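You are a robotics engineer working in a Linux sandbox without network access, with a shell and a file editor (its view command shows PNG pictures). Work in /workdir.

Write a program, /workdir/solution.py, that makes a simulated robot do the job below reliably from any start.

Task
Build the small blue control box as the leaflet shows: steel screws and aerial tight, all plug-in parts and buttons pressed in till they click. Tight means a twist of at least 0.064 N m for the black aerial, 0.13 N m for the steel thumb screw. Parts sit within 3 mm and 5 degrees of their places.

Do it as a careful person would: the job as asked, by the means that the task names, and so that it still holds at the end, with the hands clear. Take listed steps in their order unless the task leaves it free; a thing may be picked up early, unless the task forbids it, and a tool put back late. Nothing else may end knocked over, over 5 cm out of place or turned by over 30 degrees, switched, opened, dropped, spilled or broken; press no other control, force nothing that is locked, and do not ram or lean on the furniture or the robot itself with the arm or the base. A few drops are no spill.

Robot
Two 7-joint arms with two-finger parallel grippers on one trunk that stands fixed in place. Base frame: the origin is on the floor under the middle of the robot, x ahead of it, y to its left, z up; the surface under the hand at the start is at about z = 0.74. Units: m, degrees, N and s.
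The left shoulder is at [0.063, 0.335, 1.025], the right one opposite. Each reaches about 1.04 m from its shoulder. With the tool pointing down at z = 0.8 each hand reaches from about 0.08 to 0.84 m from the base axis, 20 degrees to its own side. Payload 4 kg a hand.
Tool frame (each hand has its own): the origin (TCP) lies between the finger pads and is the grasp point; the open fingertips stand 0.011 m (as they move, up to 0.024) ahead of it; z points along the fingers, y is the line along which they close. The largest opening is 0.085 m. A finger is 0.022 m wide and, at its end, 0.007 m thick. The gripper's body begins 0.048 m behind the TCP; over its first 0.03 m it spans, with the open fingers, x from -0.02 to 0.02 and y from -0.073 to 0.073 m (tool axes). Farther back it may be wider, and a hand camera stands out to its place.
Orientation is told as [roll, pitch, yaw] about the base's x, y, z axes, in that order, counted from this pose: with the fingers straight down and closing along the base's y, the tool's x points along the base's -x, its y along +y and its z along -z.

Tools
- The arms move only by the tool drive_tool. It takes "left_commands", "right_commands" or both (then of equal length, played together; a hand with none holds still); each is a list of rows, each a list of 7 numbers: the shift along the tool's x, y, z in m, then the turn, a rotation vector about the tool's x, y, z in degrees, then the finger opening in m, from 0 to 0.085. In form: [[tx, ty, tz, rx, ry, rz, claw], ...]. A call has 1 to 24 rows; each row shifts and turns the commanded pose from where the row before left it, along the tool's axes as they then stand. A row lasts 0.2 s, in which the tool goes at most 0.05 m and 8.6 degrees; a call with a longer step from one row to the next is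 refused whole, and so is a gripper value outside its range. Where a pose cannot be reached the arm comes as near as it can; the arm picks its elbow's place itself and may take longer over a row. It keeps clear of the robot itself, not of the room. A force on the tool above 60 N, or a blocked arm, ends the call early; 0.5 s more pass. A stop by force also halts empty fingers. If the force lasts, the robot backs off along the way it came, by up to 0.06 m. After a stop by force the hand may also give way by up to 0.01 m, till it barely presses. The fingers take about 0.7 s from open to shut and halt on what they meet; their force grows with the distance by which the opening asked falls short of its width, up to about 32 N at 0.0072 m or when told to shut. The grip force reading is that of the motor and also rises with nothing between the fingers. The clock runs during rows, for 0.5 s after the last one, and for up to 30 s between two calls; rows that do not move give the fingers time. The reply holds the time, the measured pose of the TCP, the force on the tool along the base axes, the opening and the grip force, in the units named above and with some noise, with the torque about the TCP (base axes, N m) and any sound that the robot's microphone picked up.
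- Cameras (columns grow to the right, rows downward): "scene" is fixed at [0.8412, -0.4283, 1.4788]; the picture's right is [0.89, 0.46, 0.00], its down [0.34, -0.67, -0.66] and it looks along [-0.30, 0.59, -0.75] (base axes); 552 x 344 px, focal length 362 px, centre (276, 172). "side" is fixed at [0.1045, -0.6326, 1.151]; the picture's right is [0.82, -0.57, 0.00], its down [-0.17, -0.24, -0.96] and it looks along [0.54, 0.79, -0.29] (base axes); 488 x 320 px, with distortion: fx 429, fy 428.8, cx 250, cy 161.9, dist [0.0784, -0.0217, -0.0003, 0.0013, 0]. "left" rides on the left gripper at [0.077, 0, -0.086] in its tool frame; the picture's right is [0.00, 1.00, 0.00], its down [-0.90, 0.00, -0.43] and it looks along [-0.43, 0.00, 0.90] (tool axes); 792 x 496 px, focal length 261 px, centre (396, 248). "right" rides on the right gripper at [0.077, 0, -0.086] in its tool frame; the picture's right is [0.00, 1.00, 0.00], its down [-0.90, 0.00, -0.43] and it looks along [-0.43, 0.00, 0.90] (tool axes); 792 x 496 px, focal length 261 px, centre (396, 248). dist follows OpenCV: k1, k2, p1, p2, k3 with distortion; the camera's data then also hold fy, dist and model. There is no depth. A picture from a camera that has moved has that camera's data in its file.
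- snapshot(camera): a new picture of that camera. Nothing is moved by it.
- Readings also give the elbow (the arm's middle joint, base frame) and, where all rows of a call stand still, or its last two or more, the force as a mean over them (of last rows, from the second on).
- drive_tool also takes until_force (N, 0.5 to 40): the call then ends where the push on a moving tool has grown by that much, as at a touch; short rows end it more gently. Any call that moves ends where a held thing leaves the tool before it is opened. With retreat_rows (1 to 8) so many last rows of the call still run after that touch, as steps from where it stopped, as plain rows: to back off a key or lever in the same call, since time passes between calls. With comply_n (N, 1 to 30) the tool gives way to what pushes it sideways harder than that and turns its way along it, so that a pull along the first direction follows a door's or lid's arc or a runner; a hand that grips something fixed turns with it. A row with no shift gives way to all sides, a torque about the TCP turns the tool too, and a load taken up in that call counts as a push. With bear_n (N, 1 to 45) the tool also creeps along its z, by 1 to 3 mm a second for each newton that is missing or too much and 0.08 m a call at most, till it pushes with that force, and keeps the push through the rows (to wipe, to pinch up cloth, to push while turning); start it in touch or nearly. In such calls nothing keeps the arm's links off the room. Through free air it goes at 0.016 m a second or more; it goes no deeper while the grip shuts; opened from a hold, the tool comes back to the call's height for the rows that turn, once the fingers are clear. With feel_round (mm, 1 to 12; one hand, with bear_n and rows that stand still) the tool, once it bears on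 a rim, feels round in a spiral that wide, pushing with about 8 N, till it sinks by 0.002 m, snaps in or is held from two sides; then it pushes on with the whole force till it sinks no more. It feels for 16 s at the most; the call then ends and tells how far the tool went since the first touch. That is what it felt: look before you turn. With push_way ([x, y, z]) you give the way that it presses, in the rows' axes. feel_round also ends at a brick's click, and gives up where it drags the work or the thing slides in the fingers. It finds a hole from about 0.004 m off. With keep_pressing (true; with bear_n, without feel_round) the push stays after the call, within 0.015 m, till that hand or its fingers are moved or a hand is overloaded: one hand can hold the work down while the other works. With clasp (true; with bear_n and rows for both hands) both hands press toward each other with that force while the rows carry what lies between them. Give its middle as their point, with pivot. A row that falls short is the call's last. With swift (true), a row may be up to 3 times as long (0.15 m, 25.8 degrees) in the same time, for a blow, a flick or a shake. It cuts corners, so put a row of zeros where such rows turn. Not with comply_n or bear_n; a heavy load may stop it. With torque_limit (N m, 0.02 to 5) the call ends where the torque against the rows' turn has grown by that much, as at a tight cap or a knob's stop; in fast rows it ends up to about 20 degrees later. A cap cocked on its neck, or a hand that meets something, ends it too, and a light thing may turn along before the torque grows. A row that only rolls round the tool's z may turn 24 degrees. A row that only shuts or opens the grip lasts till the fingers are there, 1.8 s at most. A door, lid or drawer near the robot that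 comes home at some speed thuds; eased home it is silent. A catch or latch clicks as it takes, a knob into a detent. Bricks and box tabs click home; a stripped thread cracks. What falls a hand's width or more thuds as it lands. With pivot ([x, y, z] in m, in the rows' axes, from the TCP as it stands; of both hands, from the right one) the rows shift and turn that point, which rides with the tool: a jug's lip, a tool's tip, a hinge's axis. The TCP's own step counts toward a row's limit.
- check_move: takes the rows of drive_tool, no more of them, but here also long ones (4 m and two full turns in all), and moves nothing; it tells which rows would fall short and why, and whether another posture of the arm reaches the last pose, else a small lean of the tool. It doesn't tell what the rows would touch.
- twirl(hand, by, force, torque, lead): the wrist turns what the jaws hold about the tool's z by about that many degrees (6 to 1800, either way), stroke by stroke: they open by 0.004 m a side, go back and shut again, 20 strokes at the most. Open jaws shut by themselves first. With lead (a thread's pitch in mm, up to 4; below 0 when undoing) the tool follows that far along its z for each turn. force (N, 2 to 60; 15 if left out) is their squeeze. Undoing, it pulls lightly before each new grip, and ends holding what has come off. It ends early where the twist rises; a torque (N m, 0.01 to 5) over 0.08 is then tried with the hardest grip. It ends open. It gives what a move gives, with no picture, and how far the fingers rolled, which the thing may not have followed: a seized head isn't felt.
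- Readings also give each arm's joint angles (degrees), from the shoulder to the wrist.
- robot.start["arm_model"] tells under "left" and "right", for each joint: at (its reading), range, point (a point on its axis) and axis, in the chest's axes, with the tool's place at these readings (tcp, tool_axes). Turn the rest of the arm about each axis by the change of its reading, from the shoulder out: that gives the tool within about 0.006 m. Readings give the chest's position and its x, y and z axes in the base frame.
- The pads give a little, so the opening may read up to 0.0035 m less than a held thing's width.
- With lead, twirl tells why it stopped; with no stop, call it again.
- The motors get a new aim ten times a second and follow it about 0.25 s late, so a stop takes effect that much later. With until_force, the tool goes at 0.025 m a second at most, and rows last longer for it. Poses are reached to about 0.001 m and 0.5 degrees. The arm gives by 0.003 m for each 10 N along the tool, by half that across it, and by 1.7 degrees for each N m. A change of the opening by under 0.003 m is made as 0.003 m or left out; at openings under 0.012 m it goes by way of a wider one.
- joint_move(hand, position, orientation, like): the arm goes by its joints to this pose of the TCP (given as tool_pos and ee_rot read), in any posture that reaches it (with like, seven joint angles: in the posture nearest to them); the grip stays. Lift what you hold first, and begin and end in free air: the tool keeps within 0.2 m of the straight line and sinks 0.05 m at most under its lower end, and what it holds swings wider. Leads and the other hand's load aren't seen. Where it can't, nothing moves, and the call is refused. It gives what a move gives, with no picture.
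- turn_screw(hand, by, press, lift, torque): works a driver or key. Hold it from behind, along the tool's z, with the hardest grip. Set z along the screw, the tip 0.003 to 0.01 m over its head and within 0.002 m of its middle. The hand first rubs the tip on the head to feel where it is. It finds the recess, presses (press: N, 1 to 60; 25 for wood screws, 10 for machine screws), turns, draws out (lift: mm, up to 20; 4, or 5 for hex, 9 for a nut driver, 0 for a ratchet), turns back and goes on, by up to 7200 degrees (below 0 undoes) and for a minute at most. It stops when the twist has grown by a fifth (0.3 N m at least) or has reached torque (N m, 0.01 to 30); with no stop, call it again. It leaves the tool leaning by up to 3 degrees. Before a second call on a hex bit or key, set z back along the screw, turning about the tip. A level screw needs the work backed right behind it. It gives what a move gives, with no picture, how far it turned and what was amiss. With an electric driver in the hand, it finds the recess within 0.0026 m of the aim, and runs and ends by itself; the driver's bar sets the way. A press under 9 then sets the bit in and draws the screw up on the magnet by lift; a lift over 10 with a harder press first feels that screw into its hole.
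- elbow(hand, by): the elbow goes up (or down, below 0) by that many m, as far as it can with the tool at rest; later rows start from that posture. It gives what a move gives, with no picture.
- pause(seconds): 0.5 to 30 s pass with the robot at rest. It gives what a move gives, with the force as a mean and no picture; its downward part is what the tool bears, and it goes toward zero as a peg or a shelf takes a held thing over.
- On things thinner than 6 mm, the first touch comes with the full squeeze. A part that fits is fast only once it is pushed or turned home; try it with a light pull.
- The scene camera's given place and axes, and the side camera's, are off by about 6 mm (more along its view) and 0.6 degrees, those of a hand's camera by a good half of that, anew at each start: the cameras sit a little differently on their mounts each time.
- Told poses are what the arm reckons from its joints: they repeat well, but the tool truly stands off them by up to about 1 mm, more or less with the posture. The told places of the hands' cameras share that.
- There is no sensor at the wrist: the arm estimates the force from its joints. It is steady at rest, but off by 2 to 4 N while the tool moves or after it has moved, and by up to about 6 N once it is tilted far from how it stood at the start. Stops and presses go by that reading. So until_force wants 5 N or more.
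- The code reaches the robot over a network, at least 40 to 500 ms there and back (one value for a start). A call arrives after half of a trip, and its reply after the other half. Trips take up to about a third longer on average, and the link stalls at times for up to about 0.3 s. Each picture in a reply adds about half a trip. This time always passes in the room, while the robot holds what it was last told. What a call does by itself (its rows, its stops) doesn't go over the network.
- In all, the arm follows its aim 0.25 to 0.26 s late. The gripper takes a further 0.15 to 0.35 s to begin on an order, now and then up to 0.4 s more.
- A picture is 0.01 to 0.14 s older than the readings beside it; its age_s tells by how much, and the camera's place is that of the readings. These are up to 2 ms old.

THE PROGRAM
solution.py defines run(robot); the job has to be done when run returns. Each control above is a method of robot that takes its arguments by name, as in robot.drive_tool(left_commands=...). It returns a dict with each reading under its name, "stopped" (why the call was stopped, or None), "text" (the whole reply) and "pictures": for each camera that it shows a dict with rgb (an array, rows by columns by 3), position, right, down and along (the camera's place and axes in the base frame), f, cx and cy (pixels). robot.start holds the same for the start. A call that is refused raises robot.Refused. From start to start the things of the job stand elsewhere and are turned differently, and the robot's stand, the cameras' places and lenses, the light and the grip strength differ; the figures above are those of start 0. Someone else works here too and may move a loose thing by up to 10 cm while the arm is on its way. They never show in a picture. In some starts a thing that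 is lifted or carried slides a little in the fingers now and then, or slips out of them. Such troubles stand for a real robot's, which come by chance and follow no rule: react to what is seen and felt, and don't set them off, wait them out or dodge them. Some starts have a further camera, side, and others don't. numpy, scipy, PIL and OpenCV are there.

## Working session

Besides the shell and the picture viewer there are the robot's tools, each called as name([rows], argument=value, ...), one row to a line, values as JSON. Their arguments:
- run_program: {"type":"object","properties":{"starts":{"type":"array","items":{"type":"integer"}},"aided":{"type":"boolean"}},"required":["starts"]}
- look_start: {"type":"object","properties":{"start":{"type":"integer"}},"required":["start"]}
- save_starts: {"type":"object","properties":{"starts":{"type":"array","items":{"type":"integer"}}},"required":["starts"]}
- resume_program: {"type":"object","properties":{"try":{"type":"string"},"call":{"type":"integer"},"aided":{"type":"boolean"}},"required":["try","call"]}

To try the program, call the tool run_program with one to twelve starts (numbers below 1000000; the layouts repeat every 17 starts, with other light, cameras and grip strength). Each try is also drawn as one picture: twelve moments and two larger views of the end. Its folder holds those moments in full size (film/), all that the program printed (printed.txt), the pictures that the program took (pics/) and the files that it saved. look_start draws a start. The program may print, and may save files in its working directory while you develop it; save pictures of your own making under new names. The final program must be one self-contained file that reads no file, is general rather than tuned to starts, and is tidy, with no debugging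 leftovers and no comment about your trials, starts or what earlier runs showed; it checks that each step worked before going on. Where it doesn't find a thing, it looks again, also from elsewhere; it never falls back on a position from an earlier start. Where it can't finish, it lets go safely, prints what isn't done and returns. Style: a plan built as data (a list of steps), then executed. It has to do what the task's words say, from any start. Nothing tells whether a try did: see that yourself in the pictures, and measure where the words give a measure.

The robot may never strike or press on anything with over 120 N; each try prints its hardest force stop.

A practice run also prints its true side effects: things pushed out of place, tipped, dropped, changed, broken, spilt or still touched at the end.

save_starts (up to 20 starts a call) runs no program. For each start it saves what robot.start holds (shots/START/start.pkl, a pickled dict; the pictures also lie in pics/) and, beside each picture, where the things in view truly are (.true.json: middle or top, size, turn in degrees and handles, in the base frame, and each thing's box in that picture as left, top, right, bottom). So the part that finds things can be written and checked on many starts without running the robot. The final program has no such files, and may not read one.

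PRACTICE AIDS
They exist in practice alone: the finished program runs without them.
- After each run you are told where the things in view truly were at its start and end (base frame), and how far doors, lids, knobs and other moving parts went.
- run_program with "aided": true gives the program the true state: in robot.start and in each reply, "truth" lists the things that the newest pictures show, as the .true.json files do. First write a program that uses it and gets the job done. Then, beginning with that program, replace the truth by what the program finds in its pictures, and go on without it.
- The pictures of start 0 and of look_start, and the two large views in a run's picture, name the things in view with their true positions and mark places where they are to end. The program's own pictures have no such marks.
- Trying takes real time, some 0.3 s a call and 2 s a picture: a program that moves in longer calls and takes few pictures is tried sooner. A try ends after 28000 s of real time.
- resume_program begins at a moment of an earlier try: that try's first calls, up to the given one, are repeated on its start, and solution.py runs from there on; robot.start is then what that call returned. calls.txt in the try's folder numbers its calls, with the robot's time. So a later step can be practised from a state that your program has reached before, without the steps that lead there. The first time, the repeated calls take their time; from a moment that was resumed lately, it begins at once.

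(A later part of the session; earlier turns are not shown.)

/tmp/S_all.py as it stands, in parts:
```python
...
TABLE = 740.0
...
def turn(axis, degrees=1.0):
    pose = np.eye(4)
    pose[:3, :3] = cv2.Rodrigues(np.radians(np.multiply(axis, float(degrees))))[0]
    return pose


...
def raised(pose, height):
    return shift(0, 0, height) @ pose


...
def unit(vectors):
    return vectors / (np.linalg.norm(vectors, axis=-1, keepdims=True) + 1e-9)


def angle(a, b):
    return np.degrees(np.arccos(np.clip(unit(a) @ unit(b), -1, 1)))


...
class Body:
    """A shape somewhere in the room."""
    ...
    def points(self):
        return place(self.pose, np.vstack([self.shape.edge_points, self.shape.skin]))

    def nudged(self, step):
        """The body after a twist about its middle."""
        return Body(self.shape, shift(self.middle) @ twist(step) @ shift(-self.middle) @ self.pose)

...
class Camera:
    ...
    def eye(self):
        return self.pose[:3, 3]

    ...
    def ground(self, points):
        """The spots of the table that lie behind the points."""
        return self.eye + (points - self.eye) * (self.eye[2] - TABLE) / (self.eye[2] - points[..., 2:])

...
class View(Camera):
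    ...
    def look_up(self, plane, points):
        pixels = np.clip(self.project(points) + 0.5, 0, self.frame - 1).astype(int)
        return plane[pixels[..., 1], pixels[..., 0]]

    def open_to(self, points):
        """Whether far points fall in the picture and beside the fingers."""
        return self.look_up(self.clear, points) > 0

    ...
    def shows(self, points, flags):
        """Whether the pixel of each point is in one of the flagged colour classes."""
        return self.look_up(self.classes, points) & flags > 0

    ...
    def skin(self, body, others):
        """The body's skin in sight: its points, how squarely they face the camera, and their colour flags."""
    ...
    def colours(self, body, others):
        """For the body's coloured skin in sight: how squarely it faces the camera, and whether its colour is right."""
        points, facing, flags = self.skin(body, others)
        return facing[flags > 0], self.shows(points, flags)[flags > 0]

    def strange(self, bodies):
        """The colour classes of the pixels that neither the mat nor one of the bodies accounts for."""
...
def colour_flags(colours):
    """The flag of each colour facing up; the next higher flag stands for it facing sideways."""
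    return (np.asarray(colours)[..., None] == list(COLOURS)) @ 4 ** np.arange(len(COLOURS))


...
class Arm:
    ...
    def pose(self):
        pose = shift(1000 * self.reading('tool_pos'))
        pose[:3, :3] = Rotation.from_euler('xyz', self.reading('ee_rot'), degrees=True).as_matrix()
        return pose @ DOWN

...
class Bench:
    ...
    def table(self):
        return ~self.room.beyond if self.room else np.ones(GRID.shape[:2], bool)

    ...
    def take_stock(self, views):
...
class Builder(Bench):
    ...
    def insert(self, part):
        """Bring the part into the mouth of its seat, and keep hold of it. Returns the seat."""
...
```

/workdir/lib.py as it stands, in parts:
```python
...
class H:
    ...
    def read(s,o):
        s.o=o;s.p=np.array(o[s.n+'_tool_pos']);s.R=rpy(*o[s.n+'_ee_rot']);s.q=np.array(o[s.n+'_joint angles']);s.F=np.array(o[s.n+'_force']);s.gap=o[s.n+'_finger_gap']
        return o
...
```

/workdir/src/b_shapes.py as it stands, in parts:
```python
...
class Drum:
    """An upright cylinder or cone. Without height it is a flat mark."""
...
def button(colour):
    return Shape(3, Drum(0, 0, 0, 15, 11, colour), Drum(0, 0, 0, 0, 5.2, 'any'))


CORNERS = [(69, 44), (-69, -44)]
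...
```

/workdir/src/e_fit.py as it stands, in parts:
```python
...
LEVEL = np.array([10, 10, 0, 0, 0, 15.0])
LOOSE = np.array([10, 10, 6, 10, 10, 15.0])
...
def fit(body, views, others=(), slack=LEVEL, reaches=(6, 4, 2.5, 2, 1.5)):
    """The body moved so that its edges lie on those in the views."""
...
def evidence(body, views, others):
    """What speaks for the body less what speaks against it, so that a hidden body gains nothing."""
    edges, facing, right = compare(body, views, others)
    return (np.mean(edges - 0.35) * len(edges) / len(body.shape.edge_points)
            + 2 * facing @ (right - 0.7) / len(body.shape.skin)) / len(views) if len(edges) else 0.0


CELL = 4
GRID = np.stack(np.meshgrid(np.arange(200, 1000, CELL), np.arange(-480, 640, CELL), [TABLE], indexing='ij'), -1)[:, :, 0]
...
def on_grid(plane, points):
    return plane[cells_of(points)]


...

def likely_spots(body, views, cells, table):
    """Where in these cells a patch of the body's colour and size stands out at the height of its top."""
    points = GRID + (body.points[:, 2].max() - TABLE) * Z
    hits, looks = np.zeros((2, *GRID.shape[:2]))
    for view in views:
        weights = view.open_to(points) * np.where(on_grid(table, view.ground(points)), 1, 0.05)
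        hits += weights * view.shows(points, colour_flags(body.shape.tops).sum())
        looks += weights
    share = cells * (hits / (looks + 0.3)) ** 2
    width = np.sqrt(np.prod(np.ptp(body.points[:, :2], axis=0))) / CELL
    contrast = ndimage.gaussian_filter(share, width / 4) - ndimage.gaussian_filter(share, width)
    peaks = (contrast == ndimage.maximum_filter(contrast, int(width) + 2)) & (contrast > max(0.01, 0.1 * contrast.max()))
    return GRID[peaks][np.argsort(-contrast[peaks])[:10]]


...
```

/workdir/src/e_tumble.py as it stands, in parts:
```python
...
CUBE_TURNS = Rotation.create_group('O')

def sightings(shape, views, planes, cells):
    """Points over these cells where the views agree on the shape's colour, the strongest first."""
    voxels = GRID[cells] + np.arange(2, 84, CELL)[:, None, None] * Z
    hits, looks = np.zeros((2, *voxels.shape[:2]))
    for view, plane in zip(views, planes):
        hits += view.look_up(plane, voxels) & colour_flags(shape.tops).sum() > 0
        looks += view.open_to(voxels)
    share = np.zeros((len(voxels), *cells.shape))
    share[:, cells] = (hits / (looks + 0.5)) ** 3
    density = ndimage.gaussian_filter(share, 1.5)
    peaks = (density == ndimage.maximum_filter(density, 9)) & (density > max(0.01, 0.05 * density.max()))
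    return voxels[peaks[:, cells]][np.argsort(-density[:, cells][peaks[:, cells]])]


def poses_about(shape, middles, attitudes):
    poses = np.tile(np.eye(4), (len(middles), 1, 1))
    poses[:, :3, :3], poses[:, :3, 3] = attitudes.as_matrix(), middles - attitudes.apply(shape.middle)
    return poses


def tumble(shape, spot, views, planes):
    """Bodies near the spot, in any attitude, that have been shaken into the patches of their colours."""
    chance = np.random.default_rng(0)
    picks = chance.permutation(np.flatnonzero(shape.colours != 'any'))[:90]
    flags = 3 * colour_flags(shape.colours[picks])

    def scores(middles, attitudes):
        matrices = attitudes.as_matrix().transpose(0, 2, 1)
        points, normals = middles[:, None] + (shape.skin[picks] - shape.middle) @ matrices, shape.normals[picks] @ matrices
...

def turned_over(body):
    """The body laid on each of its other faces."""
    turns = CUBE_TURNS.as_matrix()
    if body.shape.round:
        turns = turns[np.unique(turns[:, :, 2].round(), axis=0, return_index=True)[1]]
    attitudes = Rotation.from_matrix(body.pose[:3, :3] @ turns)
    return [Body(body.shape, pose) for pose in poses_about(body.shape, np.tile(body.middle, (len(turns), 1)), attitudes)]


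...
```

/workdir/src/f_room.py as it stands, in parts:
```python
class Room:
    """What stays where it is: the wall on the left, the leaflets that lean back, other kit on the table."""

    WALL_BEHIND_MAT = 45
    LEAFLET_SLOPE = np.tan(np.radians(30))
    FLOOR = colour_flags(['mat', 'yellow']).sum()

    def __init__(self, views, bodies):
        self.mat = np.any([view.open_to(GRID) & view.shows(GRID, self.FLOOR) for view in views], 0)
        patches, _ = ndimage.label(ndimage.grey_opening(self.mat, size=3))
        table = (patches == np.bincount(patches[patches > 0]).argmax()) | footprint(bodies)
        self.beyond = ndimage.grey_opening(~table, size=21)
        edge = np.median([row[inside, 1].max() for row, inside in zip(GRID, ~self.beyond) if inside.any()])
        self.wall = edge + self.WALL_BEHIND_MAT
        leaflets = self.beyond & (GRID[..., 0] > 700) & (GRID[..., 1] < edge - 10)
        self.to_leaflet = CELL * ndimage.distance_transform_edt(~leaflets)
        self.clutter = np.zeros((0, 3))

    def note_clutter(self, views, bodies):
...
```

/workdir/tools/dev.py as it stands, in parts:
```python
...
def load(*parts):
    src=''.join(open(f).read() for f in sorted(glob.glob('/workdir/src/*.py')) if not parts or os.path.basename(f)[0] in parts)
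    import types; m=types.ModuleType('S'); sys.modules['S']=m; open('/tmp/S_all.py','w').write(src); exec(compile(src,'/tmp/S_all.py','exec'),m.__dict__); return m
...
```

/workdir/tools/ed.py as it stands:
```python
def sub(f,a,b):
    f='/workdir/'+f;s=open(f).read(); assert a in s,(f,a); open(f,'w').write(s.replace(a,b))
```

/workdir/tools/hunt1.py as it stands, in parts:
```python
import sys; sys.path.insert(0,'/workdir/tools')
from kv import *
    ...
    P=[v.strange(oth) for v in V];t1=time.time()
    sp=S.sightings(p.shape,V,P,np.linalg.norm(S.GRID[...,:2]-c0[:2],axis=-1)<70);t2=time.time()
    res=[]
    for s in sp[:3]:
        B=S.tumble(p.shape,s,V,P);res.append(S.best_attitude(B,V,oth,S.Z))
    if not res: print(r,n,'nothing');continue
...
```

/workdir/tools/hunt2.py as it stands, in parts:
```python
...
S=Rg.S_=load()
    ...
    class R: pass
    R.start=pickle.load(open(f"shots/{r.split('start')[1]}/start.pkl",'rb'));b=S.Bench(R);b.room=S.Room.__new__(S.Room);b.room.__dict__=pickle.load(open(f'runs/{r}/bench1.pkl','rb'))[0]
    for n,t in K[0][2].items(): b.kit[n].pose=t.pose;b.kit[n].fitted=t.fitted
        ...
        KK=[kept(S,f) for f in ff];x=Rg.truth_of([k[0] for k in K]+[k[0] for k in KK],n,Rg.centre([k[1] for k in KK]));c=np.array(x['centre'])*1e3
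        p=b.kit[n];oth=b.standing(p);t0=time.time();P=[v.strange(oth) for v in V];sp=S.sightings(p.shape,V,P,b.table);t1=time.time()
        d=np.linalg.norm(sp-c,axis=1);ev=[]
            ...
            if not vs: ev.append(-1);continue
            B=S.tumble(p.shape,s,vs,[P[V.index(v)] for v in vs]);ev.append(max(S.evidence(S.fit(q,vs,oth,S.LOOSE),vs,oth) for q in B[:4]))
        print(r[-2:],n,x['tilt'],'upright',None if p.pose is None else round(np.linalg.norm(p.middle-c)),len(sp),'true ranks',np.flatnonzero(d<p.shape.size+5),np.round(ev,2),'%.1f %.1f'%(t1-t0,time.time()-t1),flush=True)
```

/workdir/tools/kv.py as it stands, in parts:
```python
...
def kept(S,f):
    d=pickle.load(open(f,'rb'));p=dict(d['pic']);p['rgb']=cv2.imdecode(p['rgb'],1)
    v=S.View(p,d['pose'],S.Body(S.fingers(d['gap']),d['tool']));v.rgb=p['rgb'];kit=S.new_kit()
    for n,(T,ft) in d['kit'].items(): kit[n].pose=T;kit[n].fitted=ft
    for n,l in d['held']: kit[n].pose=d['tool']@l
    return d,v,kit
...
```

View /workdir/view/a.png

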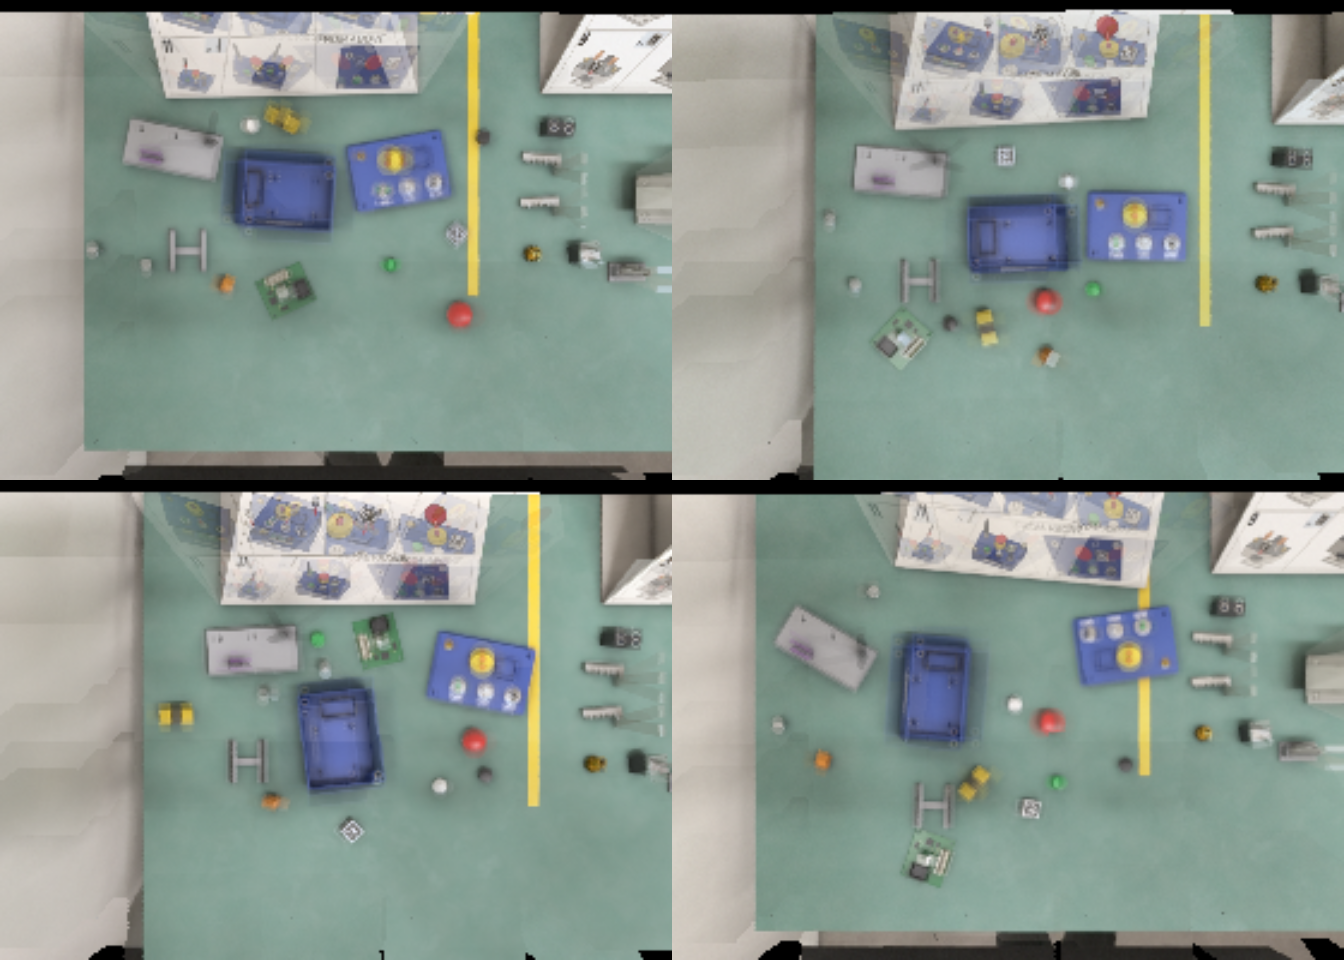

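```bash
cd /workdir && python3 - <<'EOF'
import sys; sys.path.insert(0,'tools')
from ed import sub
sub('src/b_shapes.py',"Drum(0, 0, 0, 0, 5.2, 'any'))\n\n","Drum(0, 0, 0, 0, 5.5, 'any'))\n\n")
sub('src/b_shapes.py',"Drum(0, 0, 0, 0, 5.2, 'any'))\nAER","Drum(0, 0, 0, 0, 5.3, 'any'))\nAER")
sub('src/e_fit.py','''def likely_spots(body, views, cells, table):''','''def say(view, points, table):
    """How much the view counts for each point: nothing if hidden, little if it is not seen against the table."""
    return view.open_to(points) * np.where(on_grid(table, view.ground(points)), 1, 0.05)


def likely_spots(body, views, cells, table):''')
sub('src/e_fit.py',"weights = view.open_to(points) * np.where(on_grid(table, view.ground(points)), 1, 0.05)","weights = say(view, points, table)")
s=open('src/e_tumble.py').read()
a=s.index('def sightings');b=s.index('def poses_about')
s=s[:a]+'''def sightings(shape, planes, cells, table):
    """Points over these cells where the views agree on the shape's colour, the strongest first."""
    voxels = GRID[cells] + np.arange(2, 76, CELL)[:, None, None] * Z
    hits, looks = np.zeros((2, *voxels.shape[:2]))
    for view, plane in planes.items():
        weights = say(view, voxels, table)
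        hits += weights * (view.look_up(plane, voxels) & colour_flags(shape.tops).sum() > 0)
        looks += weights
    share = np.zeros((len(voxels), *cells.shape))
    share[:, cells] = (hits / (looks + 0.7)) ** 3
    density = ndimage.gaussian_filter(share, 1.2)
    peaks = (density == ndimage.maximum_filter(density, 9)) & (density > 0.03 * density.max())
    return voxels[peaks[:, cells]][np.argsort(-density[:, cells][peaks[:, cells]])]


'''+s[b:]
s=s.replace("def tumble(shape, spot, views, planes):","def tumble(shape, spot, planes):").replace("for view, plane in zip(views, planes):","for view, plane in planes.items():")
a=s.index('def turned_over')
s=s[:a]+'''def levelled(body):
    """The body turned so that its axis that was nearest to vertical is so."""
    steepest = np.abs(body.pose[2, :3]).argmax()
    axis = body.pose[:3, steepest] * np.sign(body.pose[2, steepest])
    return body.nudged(np.r_[0, 0, 0, unit(np.cross(axis, Z)) * angle(axis, Z)])


def unrolled(body):
    """A round body turned about its axis so that its y axis is level."""
    roll = np.degrees(np.arctan2(body.pose[2, 1], body.pose[2, 0]))
    return Body(body.shape, body.pose @ turn(Z, roll * body.shape.round))


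def turned_over(body):
    """The body laid on each of its faces, each way round."""
    turns = CUBE_TURNS.as_matrix()
    if body.shape.round:
        turns = turns[np.unique(turns[:, :, 2].round(), axis=0, return_index=True)[1]]
    attitudes = Rotation.from_matrix(body.pose[:3, :3] @ turns)
    return [Body(body.shape, pose) for pose in poses_about(body.shape, np.tile(body.middle, (len(turns), 1)), attitudes)]


def best_attitude(guesses, views, others, axis):
    """The evidence and the fitted body of the best guess, whichever way up; in doubt it keeps nearest to the axis."""
    def best(bodies, slack=LOOSE):
        fits = [unrolled(fit(body, views, others, slack, (6, 4, 3, 2.5, 2, 1.5))) for body in bodies]
        return max([(evidence(body, views, others) + 0.008 * body.pose[:3, 2] @ axis, body) for body in fits],
                   key=lambda pair: pair[0])

    _, body = best(guesses + [levelled(unrolled(guess)) for guess in guesses[:4]])
    score, body = best(turned_over(body) + [levelled(body)])
    level_score, level = best([levelled(body)], LEVEL + np.r_[Z, 0, 0, 0])
    body = level if level_score > score - 0.03 and angle(level.pose[:3, 2], body.pose[:3, 2]) < 7 else body
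    above = body.points[:, 2].min() - TABLE
    return score, Body(body.shape, raised(body.pose, -above if above < 2 else 0))
'''
open('src/e_tumble.py','w').write(s)
sub('src/f_room.py','''        self.clutter = np.zeros((0, 3))
''','''        tape = np.any([view.open_to(GRID) & view.shows(GRID, colour_flags('yellow')) for view in views], 0).sum(0)
        border = GRID[0, tape.argmax(), 1] - self.OVER_TAPE if CELL * tape.max() > 120 else -np.inf
        self.ours = ~self.beyond & (GRID[..., 1] > border)
        self.clutter = np.zeros((0, 3))
''')
sub('src/f_room.py',"    WALL_BEHIND_MAT = 45\n","    WALL_BEHIND_MAT = 45\n    OVER_TAPE = 50\n")
sub('src/f_room.py',"other kit on the table.","other kit beyond the tape.")
s=open('tools/hunt1.py').read()
s=s.replace("P=[v.strange(oth) for v in V]","P={v:v.strange(oth) for v in V}").replace("S.sightings(p.shape,V,P,np.linalg.norm(S.GRID[...,:2]-c0[:2],axis=-1)<70)","S.sightings(p.shape,P,np.linalg.norm(S.GRID[...,:2]-c0[:2],axis=-1)<70,~pickle.load(open(f'runs/{r}/bench1.pkl','rb'))[0]['beyond'])").replace("S.tumble(p.shape,s,V,P)","S.tumble(p.shape,s,P)")
s=s.replace("    z=2.6","    pickle.dump((b.pose,{n:(t.pose,t.fitted) for n,t in kit.items()}),open(f'data/drop_{r[-2:]}_{n}.pkl','wb'))\n    z=2.6")
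open('tools/hunt1.py','w').write(s)
s=open('tools/hunt2.py').read()
s=s.replace("P=[v.strange(oth) for v in V];sp=S.sightings(p.shape,V,P,b.table)","P={v:v.strange(oth) for v in V};sp=S.sightings(p.shape,P,b.room.ours,b.table)").replace("S.tumble(p.shape,s,vs,[P[V.index(v)] for v in vs])","S.tumble(p.shape,s,{v:P[v] for v in vs})")
s=s.replace("b.room=S.Room.__new__(S.Room);b.room.__dict__=pickle.load(open(f'runs/{r}/bench1.pkl','rb'))[0]","b.take_stock([kept(S,f)[1] for f in fs if f[-5]=='1'])")
s=s.replace("np.round(ev,2)","np.round(ev,2) if len(sp) and d[0]>p.shape.size+5 else ''")
open('tools/hunt2.py','w').write(s)
EOF
(python3 tools/hunt2.py 026_start19 026_start17 > /tmp/h1.txt 2>&1 &  python3 tools/hunt2.py 026_start29 026_start31 > /tmp/h2.txt 2>&1; wait); cat /tmp/h1.txt /tmp/h2.txt | grep -v "ranks \[0"
(python3 tools/hunt1.py '026_start[12][79]' > /tmp/h1.txt 2>&1 &  python3 tools/hunt1.py '026_start31' > /tmp/h2.txt 2>&1; wait); cat /tmp/h1.txt /tmp/h2.txt | sed 's/like.*flip/flip/; s/ [0-9.]* [0-9.]* [0-9.]*$//'
```

```text
19 first screw 180 upright 768 53 true ranks [5] [ 0.02 -0.03  0.24  0.36  0.01  0.17  0.    0.13  0.06 -0.09] 1.7 5.5
19 second screw 90 upright None 53 true ranks [3] [ 0.02 -0.03  0.24  0.36  0.01  0.17  0.    0.13  0.06 -0.09] 1.8 5.7
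19 tile 0 upright None 72 true ranks [2] [-0.    0.06  0.25  0.13  0.03  0.05  0.08  0.09  0.09 -0.04] 1.7 5.1
the box is not to be seen
17 relay 0 upright None 9 true ranks [] [-0.22 -0.22 -0.25 -0.19 -0.26 -0.17 -0.2  -0.28 -0.19] 2.2 4.6
17 card 0 upright None 8 true ranks [] [-0.15 -0.19 -0.05 -0.19 -0.1  -0.01 -0.05 -0.14] 1.8 4.7
17 battery 10 upright None 30 true ranks [29] [-0.09  0.02  0.23  0.    0.02 -0.06  0.02 -0.02 -0.05 -0.07] 2.0 5.9
17 first screw 63 upright None 47 true ranks [15] [-0.06 -0.02  0.14  0.13 -0.03  0.08 -0.02  0.02 -0.02 -0.06] 1.8 5.4
17 lid 2 upright None 23 true ranks [ 0  1  2  3  4  5  6  7  8  9 10 16]  1.7 9.8
29 first screw 63 upright None 63 true ranks [11] [ 0.11  0.08  0.12 -0.06 -0.01  0.02  0.26  0.28  0.    0.03] 1.7 5.5
29 second screw 90 upright None 63 true ranks [6] [ 0.11  0.08  0.12 -0.06 -0.01  0.02  0.26  0.28  0.    0.03] 1.5 5.8
29 black button 37 upright None 97 true ranks [1] [ 0.09  0.51  0.04 -0.03  0.15  0.17  0.14  0.12  0.09  0.24] 1.7 5.8
31 battery 90 upright None 11 true ranks [1 4] [ 0.18  0.33  0.01 -0.04  0.43 -0.07 -0.18 -0.14 -0.05 -0.11] 2.0 6.1
31 second screw 63 upright None 54 true ranks [1] [ 0.05  0.25 -0.02  0.08  0.19  0.08 -0.02  0.02  0.11  0.03] 1.8 5.3
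17 relay 4 ['0.39'] err [-0.4  0.3  0.2] tilt 0 0 flip 0.009
17 card 4 ['0.33'] err [-1.   0.8  0.5] tilt 0 0 flip 0.074
17 battery 4 ['0.36', '0.36'] err [0.1 0.4 0.1] tilt 10 10 flip 0.128
17 first screw 4 ['0.22', '-0.16'] err [1.2 1.  1.6] tilt 59 63 flip 0.260
17 lid 4 ['0.38', '0.38', '0.38'] err [-0.4  0.3 -0.4] tilt 2 2 flip 0.406
19 relay 4 ['0.46'] err [-0.2 -1.1  0. ] tilt 0 180 flip 0.006
19 card 4 ['0.30', '0.30'] err [-0.1 -0.6 -0.1] tilt 95 90 flip 0.202
19 first screw 4 ['0.16'] err [ 1.  -5.8  3.1] tilt 135 180 flip 0.036
19 second screw 4 ['0.30', '0.12', '0.02'] err [-0.8 -1.5  0.4] tilt 90 90 flip 0.423
19 tile 4 ['0.51', '-0.05', '0.01'] err [ 0.1 -0.4  1.2] tilt 0 0 flip 0.257
19 green button 4 ['0.43'] err [ 0.3 -0.   0.2] tilt 87 87 flip 0.052
19 mushroom 4 ['0.31'] err [ 0.6 -2.  -0.7] tilt 62 61 flip 0.404
19 aerial 4 ['0.61', '0.60', '-0.04'] err [ 0.1 -0.5  0.3] tilt 93 93 flip 0.262
29 card 4 ['0.24', '-0.13', '-0.17'] err [0.3 0.  0.4] tilt 90 90 flip 0.100
29 battery 4 ['0.47', '0.47', '-0.25'] err [ 0.1 -0.1  0.1] tilt 0 0 flip 0.148
29 first screw 3 ['0.24', '-0.06', '-0.02'] err [-1.1  0.2  1.3] tilt 61 63 flip 0.088
29 second screw 4 ['0.31', '0.03', '0.11'] err [-0.6 -0.   0.9] tilt 90 90 flip 0.377
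29 tile 4 ['0.52', '0.01', '0.02'] err [-0.6 -0.8  0.9] tilt 12 13 flip 0.273
29 green button 4 ['0.42', '-0.12', '-0.14'] err [-0.4 -0.2  0.8] tilt 90 90 flip 0.043
29 white button 4 ['0.50', '0.07', '-0.19'] err [ 0.5 -0.5  0.3] tilt 90 90 flip -0.079
29 black button 4 ['0.48', '0.01', '-0.13'] err [ 0.1 -0.2  0.4] tilt 36 37 flip 0.098
29 mushroom 4 ['0.38'] err [0.5 0.1 2.9] tilt 180 180 flip 0.076
31 battery 4 ['0.47', '0.47'] err [ 0.1 -0.5  0.2] tilt 90 90 flip 0.095
31 second screw 1 ['0.40', '0.40', '0.02'] err [1.3 4.1 0.5] tilt 66 63 flip 0.307
31 tile 4 ['0.40', '-0.05', '-0.05'] err [-0.5  0.1  0.5] tilt 180 180 flip 0.162
31 green button 4 ['0.51', '-0.31', '-0.40'] err [-0.4 -0.   0.5] tilt 180 180 flip 0.017
31 white button 4 ['0.58'] err [0.3 0.  0.5] tilt 0 0 flip 0.145
31 black button 4 ['0.53'] err [-0.2 -0.   0.5] tilt 0 180 flip 0.005
31 mushroom 4 ['0.22'] err [-0.  -0.6 13.1] tilt 180 0 flip 0.105
31 aerial 4 ['0.79', '0.79', '-0.03'] err [ 0.4 -0.7  0.3] tilt 84 85 flip 0.606
31 board 4 ['0.44', '0.44', '0.44'] err [0.6 0.1 0.3] tilt 11 11 flip 0.491
```

```bash
cd /workdir && cat > src/e_tumble.py <<'EOF'


# ---------------------------------------------------------------- finding what has fallen

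CUBE_TURNS = Rotation.create_group('O')
OVER = Rotation.from_rotvec(np.pi * X)


def sightings(shape, planes, cells, table):
    """Points over these cells where the views agree on the shape's colour, the strongest first."""
    voxels = GRID[cells] + np.arange(2, 76, CELL)[:, None, None] * Z
    hits, looks = np.zeros((2, *voxels.shape[:2]))
    for view, plane in planes.items():
        weights = say(view, voxels, table)
        hits += weights * (view.look_up(plane, voxels) & colour_flags(shape.tops).sum() > 0)
        looks += weights
    share = np.zeros((len(voxels), *cells.shape))
    share[:, cells] = (hits / (looks + 0.7)) ** 3
    density = ndimage.gaussian_filter(share, 1.2)
    peaks = (density == ndimage.maximum_filter(density, 9)) & (density > 0.03 * density.max())
    return voxels[peaks[:, cells]][np.argsort(-density[:, cells][peaks[:, cells]])]


def bodies_at(shape, middles, attitudes):
    poses = np.tile(np.eye(4), (len(attitudes), 1, 1))
    poses[:, :3, :3], poses[:, :3, 3] = attitudes.as_matrix(), middles - attitudes.apply(shape.middle)
    return [Body(shape, pose) for pose in poses]


def tumble(shape, spot, planes):
    """Bodies near the spot, flat on each face or askew, that have been shaken into the patches of their colours."""
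    chance = np.random.default_rng(0)
    picks = chance.permutation(np.flatnonzero(shape.colours != 'any'))[:90]
    flags = 3 * colour_flags(shape.colours[picks])

    def rate(middles, attitudes):
        matrices = attitudes.as_matrix().transpose(0, 2, 1)
        points, normals = middles[:, None] + (shape.skin[picks] - shape.middle) @ matrices, shape.normals[picks] @ matrices
        merits = -3 * (TABLE - 1 - points[..., 2]).clip(0).sum(1)
        for view, plane in planes.items():
            facing = np.einsum('nij,nj->ni', normals, unit(view.eye - middles)).clip(0)
            merits += np.sum(facing * (2 * view.shows(points, flags) - 2 + (view.look_up(plane, points) & flags > 0)), 1)
        return merits

    def shake(attitudes, axes, count):
        anchors = chance.choice(shape.skin[np.isin(shape.colours, shape.tops)], len(attitudes))
        middles = spot - attitudes.apply(anchors - shape.middle) * chance.random((len(attitudes), 1))
        merits = rate(middles, attitudes)
        for keep, step in zip(count * np.array([16, 12, 8, 6, 4, 2, 1]), [1, 0.7, 0.5, 0.35, 0.25, 0.15, 0.1]):
            parents = np.repeat(np.argsort(-merits)[:keep], 16)
            noise = step * chance.normal(size=(len(parents), 6)) * (np.arange(len(parents)) % 16 > 0)[:, None]
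            middles = middles[parents] + 0.2 * shape.size * noise[:, :3]
            attitudes = Rotation.from_rotvec(0.25 * noise[:, 3:] * axes) * attitudes[parents]
            merits = rate(middles, attitudes)
            best = merits.reshape(keep, 16).argmax(1) + 16 * np.arange(keep)
            middles, attitudes, merits = middles[best], attitudes[best], merits[best]
        return bodies_at(shape, middles, attitudes)

    yaws = Rotation.from_rotvec(chance.uniform(0, 2 * np.pi, (400, 1)) * Z)
    faces = Rotation.from_rotvec([0 * X, 180 * X, 90 * X, 90 * Y], degrees=True)
    return sum((shake(yaws * face, Z, 2) for face in faces), shake(Rotation.random(2000, chance), X + Y + Z, 7))


def levelled(body):
    """The body turned so that its axis that was nearest to vertical is so."""
    steepest = np.abs(body.pose[2, :3]).argmax()
    axis = body.pose[:3, steepest] * np.sign(body.pose[2, steepest])
    return body.nudged(np.r_[0, 0, 0, unit(np.cross(axis, Z)) * angle(axis, Z)])


def unrolled(body):
    """A round body turned about its axis so that its y axis is level."""
    roll = np.degrees(np.arctan2(body.pose[2, 1], body.pose[2, 0]))
    return Body(body.shape, body.pose @ turn(Z, roll * body.shape.round))


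def turned(body, turns):
    return bodies_at(body.shape, body.middle, Rotation.from_matrix(body.pose[:3, :3]) * turns)


def best_attitude(guesses, views, others, axis):
    """The evidence and the fitted body of the best guess, whichever way up; in doubt it keeps nearest to the axis."""
    def best(bodies, slack=LOOSE):
        fits = [unrolled(fit(body, views, others, slack, (6, 4, 3, 2.5, 2, 1.5))) for body in bodies]
        return max([(evidence(body, views, others) + 0.008 * body.pose[:3, 2] @ axis, body) for body in fits],
                   key=lambda pair: pair[0])

    _, body = best(guesses)
    _, body = best(turned(body, CUBE_TURNS))
    score, body = best(turned(body, CUBE_TURNS[:4]))
    level_score, level = best([levelled(body)], LEVEL + np.r_[Z, 0, 0, 0])
    body = level if level_score > score - 0.04 and angle(level.pose[:3, 2], body.pose[:3, 2]) < 7 else body
    above = body.points[:, 2].min() - TABLE
    return score, Body(body.shape, raised(body.pose, -above if above < 2 else 0))
EOF
python3 - <<'EOF'
import sys; sys.path.insert(0,'/workdir/tools')
from ed import sub
from scipy.spatial.transform import Rotation
print(Rotation.create_group('O').as_rotvec(degrees=True)[:5].round())
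sub('src/e_fit.py','np.mean(edges - 0.35)','np.mean(edges - 0.25)')
sub('src/e_tumble.py','OVER = Rotation.from_rotvec(np.pi * X)',"HALF_TURNS = Rotation.from_rotvec(np.pi * np.array([0 * X, X, Y, Z]))")
sub('src/e_tumble.py','CUBE_TURNS[:4]','HALF_TURNS')
EOF
(python3 tools/hunt1.py '026_start[12][79]' > /tmp/h1.txt 2>&1 &  python3 tools/hunt1.py '026_start31' > /tmp/h2.txt 2>&1; wait); cat /tmp/h1.txt /tmp/h2.txt | sed 's/like.*flip/flip/; s/ [0-9.]* [0-9.]* \([0-9.]*\)$/ \1/'
```

```text
[[180.   0.   0.]
 [  0. 180.   0.]
 [  0.   0. 180.]
 [  0.   0.   0.]
 [ 69. -69. -69.]]
17 relay 4 ['0.46'] err [-0.4  0.3  0.2] tilt 0 0 flip 0.008 3.3
17 card 4 ['0.38'] err [-1.   0.8  0.5] tilt 0 0 flip 0.077 3.8
17 battery 4 ['0.42', '0.42'] err [0.1 0.4 0.1] tilt 10 10 flip 0.135 7.6
17 first screw 4 ['0.29', '-0.03'] err [1.2 1.  1.6] tilt 59 63 flip 0.222 6.5
17 lid 4 ['0.44', '0.44', '0.44'] err [-0.4  0.3 -0.4] tilt 2 2 flip 0.436 35.0
19 relay 4 ['0.54'] err [-0.2 -1.1  0. ] tilt 0 180 flip 0.012 3.2
19 card 4 ['0.36', '0.36'] err [-0.1 -0.6 -0.1] tilt 95 90 flip 0.204 5.9
19 first screw 4 ['0.54'] err [-0.  -1.2  0.5] tilt 180 180 flip 0.399 3.8
19 second screw 4 ['0.38', '0.23', '0.05'] err [-0.8 -1.5  0.4] tilt 90 90 flip 0.417 12.3
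19 tile 4 ['0.58', '0.02', '0.00'] err [ 0.1 -0.4  1.2] tilt 0 0 flip 0.278 10.9
19 green button 4 ['0.51'] err [ 0.3 -0.   0.2] tilt 87 87 flip 0.051 3.7
19 mushroom 4 ['0.37'] err [ 0.5 -2.  -0.7] tilt 62 61 flip 0.391 4.1
19 aerial 4 ['0.74', '0.73', '0.03'] err [ 0.1 -0.5  0.3] tilt 93 93 flip 0.274 13.2
29 card 4 ['0.30', '-0.14', '-0.13'] err [0.3 0.  0.4] tilt 90 90 flip 0.095 8.4
29 battery 4 ['0.54', '0.54', '-0.06'] err [ 0.1 -0.1  0.1] tilt 0 0 flip 0.159 8.6
29 first screw 3 ['0.31', '0.04', '0.04'] err [-1.2  0.4  1.4] tilt 60 63 flip 0.070 7.3
29 second screw 4 ['0.39', '0.04', '0.17'] err [-0.6 -0.   1. ] tilt 90 90 flip 0.372 11.0
29 tile 4 ['0.59', '0.02', '0.02'] err [-0.6 -0.8  0.9] tilt 12 13 flip 0.297 10.0
29 green button 4 ['0.50', '-0.10', '-0.09'] err [-0.4 -0.2  0.8] tilt 90 90 flip 0.039 9.0
29 white button 4 ['0.67', '0.05', '0.02'] err [ 0.5 -0.5  0.3] tilt 90 90 flip 0.085 8.3
29 black button 4 ['0.56', '0.01', '-0.09'] err [ 0.1 -0.2  0.3] tilt 35 37 flip 0.087 7.3
29 mushroom 4 ['0.46'] err [0.5 0.1 2.9] tilt 180 180 flip 0.126 3.0
31 battery 4 ['0.54', '0.53'] err [ 0.1 -0.5  0.2] tilt 90 90 flip 0.095 7.9
31 second screw 1 ['0.46', '0.46', '0.20'] err [1.4 4.3 0.5] tilt 66 63 flip 0.282 3.3
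31 tile 4 ['0.46', '0.05', '0.04'] err [-0.5  0.1  0.5] tilt 180 180 flip 0.139 7.8
31 green button 4 ['0.60', '-0.27', '-0.30'] err [-0.4 -0.   0.5] tilt 180 180 flip 0.039 8.0
31 white button 4 ['0.65'] err [0.3 0.  0.5] tilt 0 0 flip 0.118 3.2
31 black button 4 ['0.62'] err [-0.2 -0.1  0.5] tilt 180 180 flip 0.024 2.7
31 mushroom 4 ['0.41'] err [-0.  -0.6 -2.1] tilt 0 0 flip 0.104 3.0
31 aerial 4 ['0.94', '0.94', '0.06'] err [ 0.4 -0.7  0.3] tilt 84 85 flip 0.618 11.4
31 board 4 ['0.51', '0.51', '0.51'] err [0.6 0.1 0.3] tilt 11 11 flip 0.540 18.0
```

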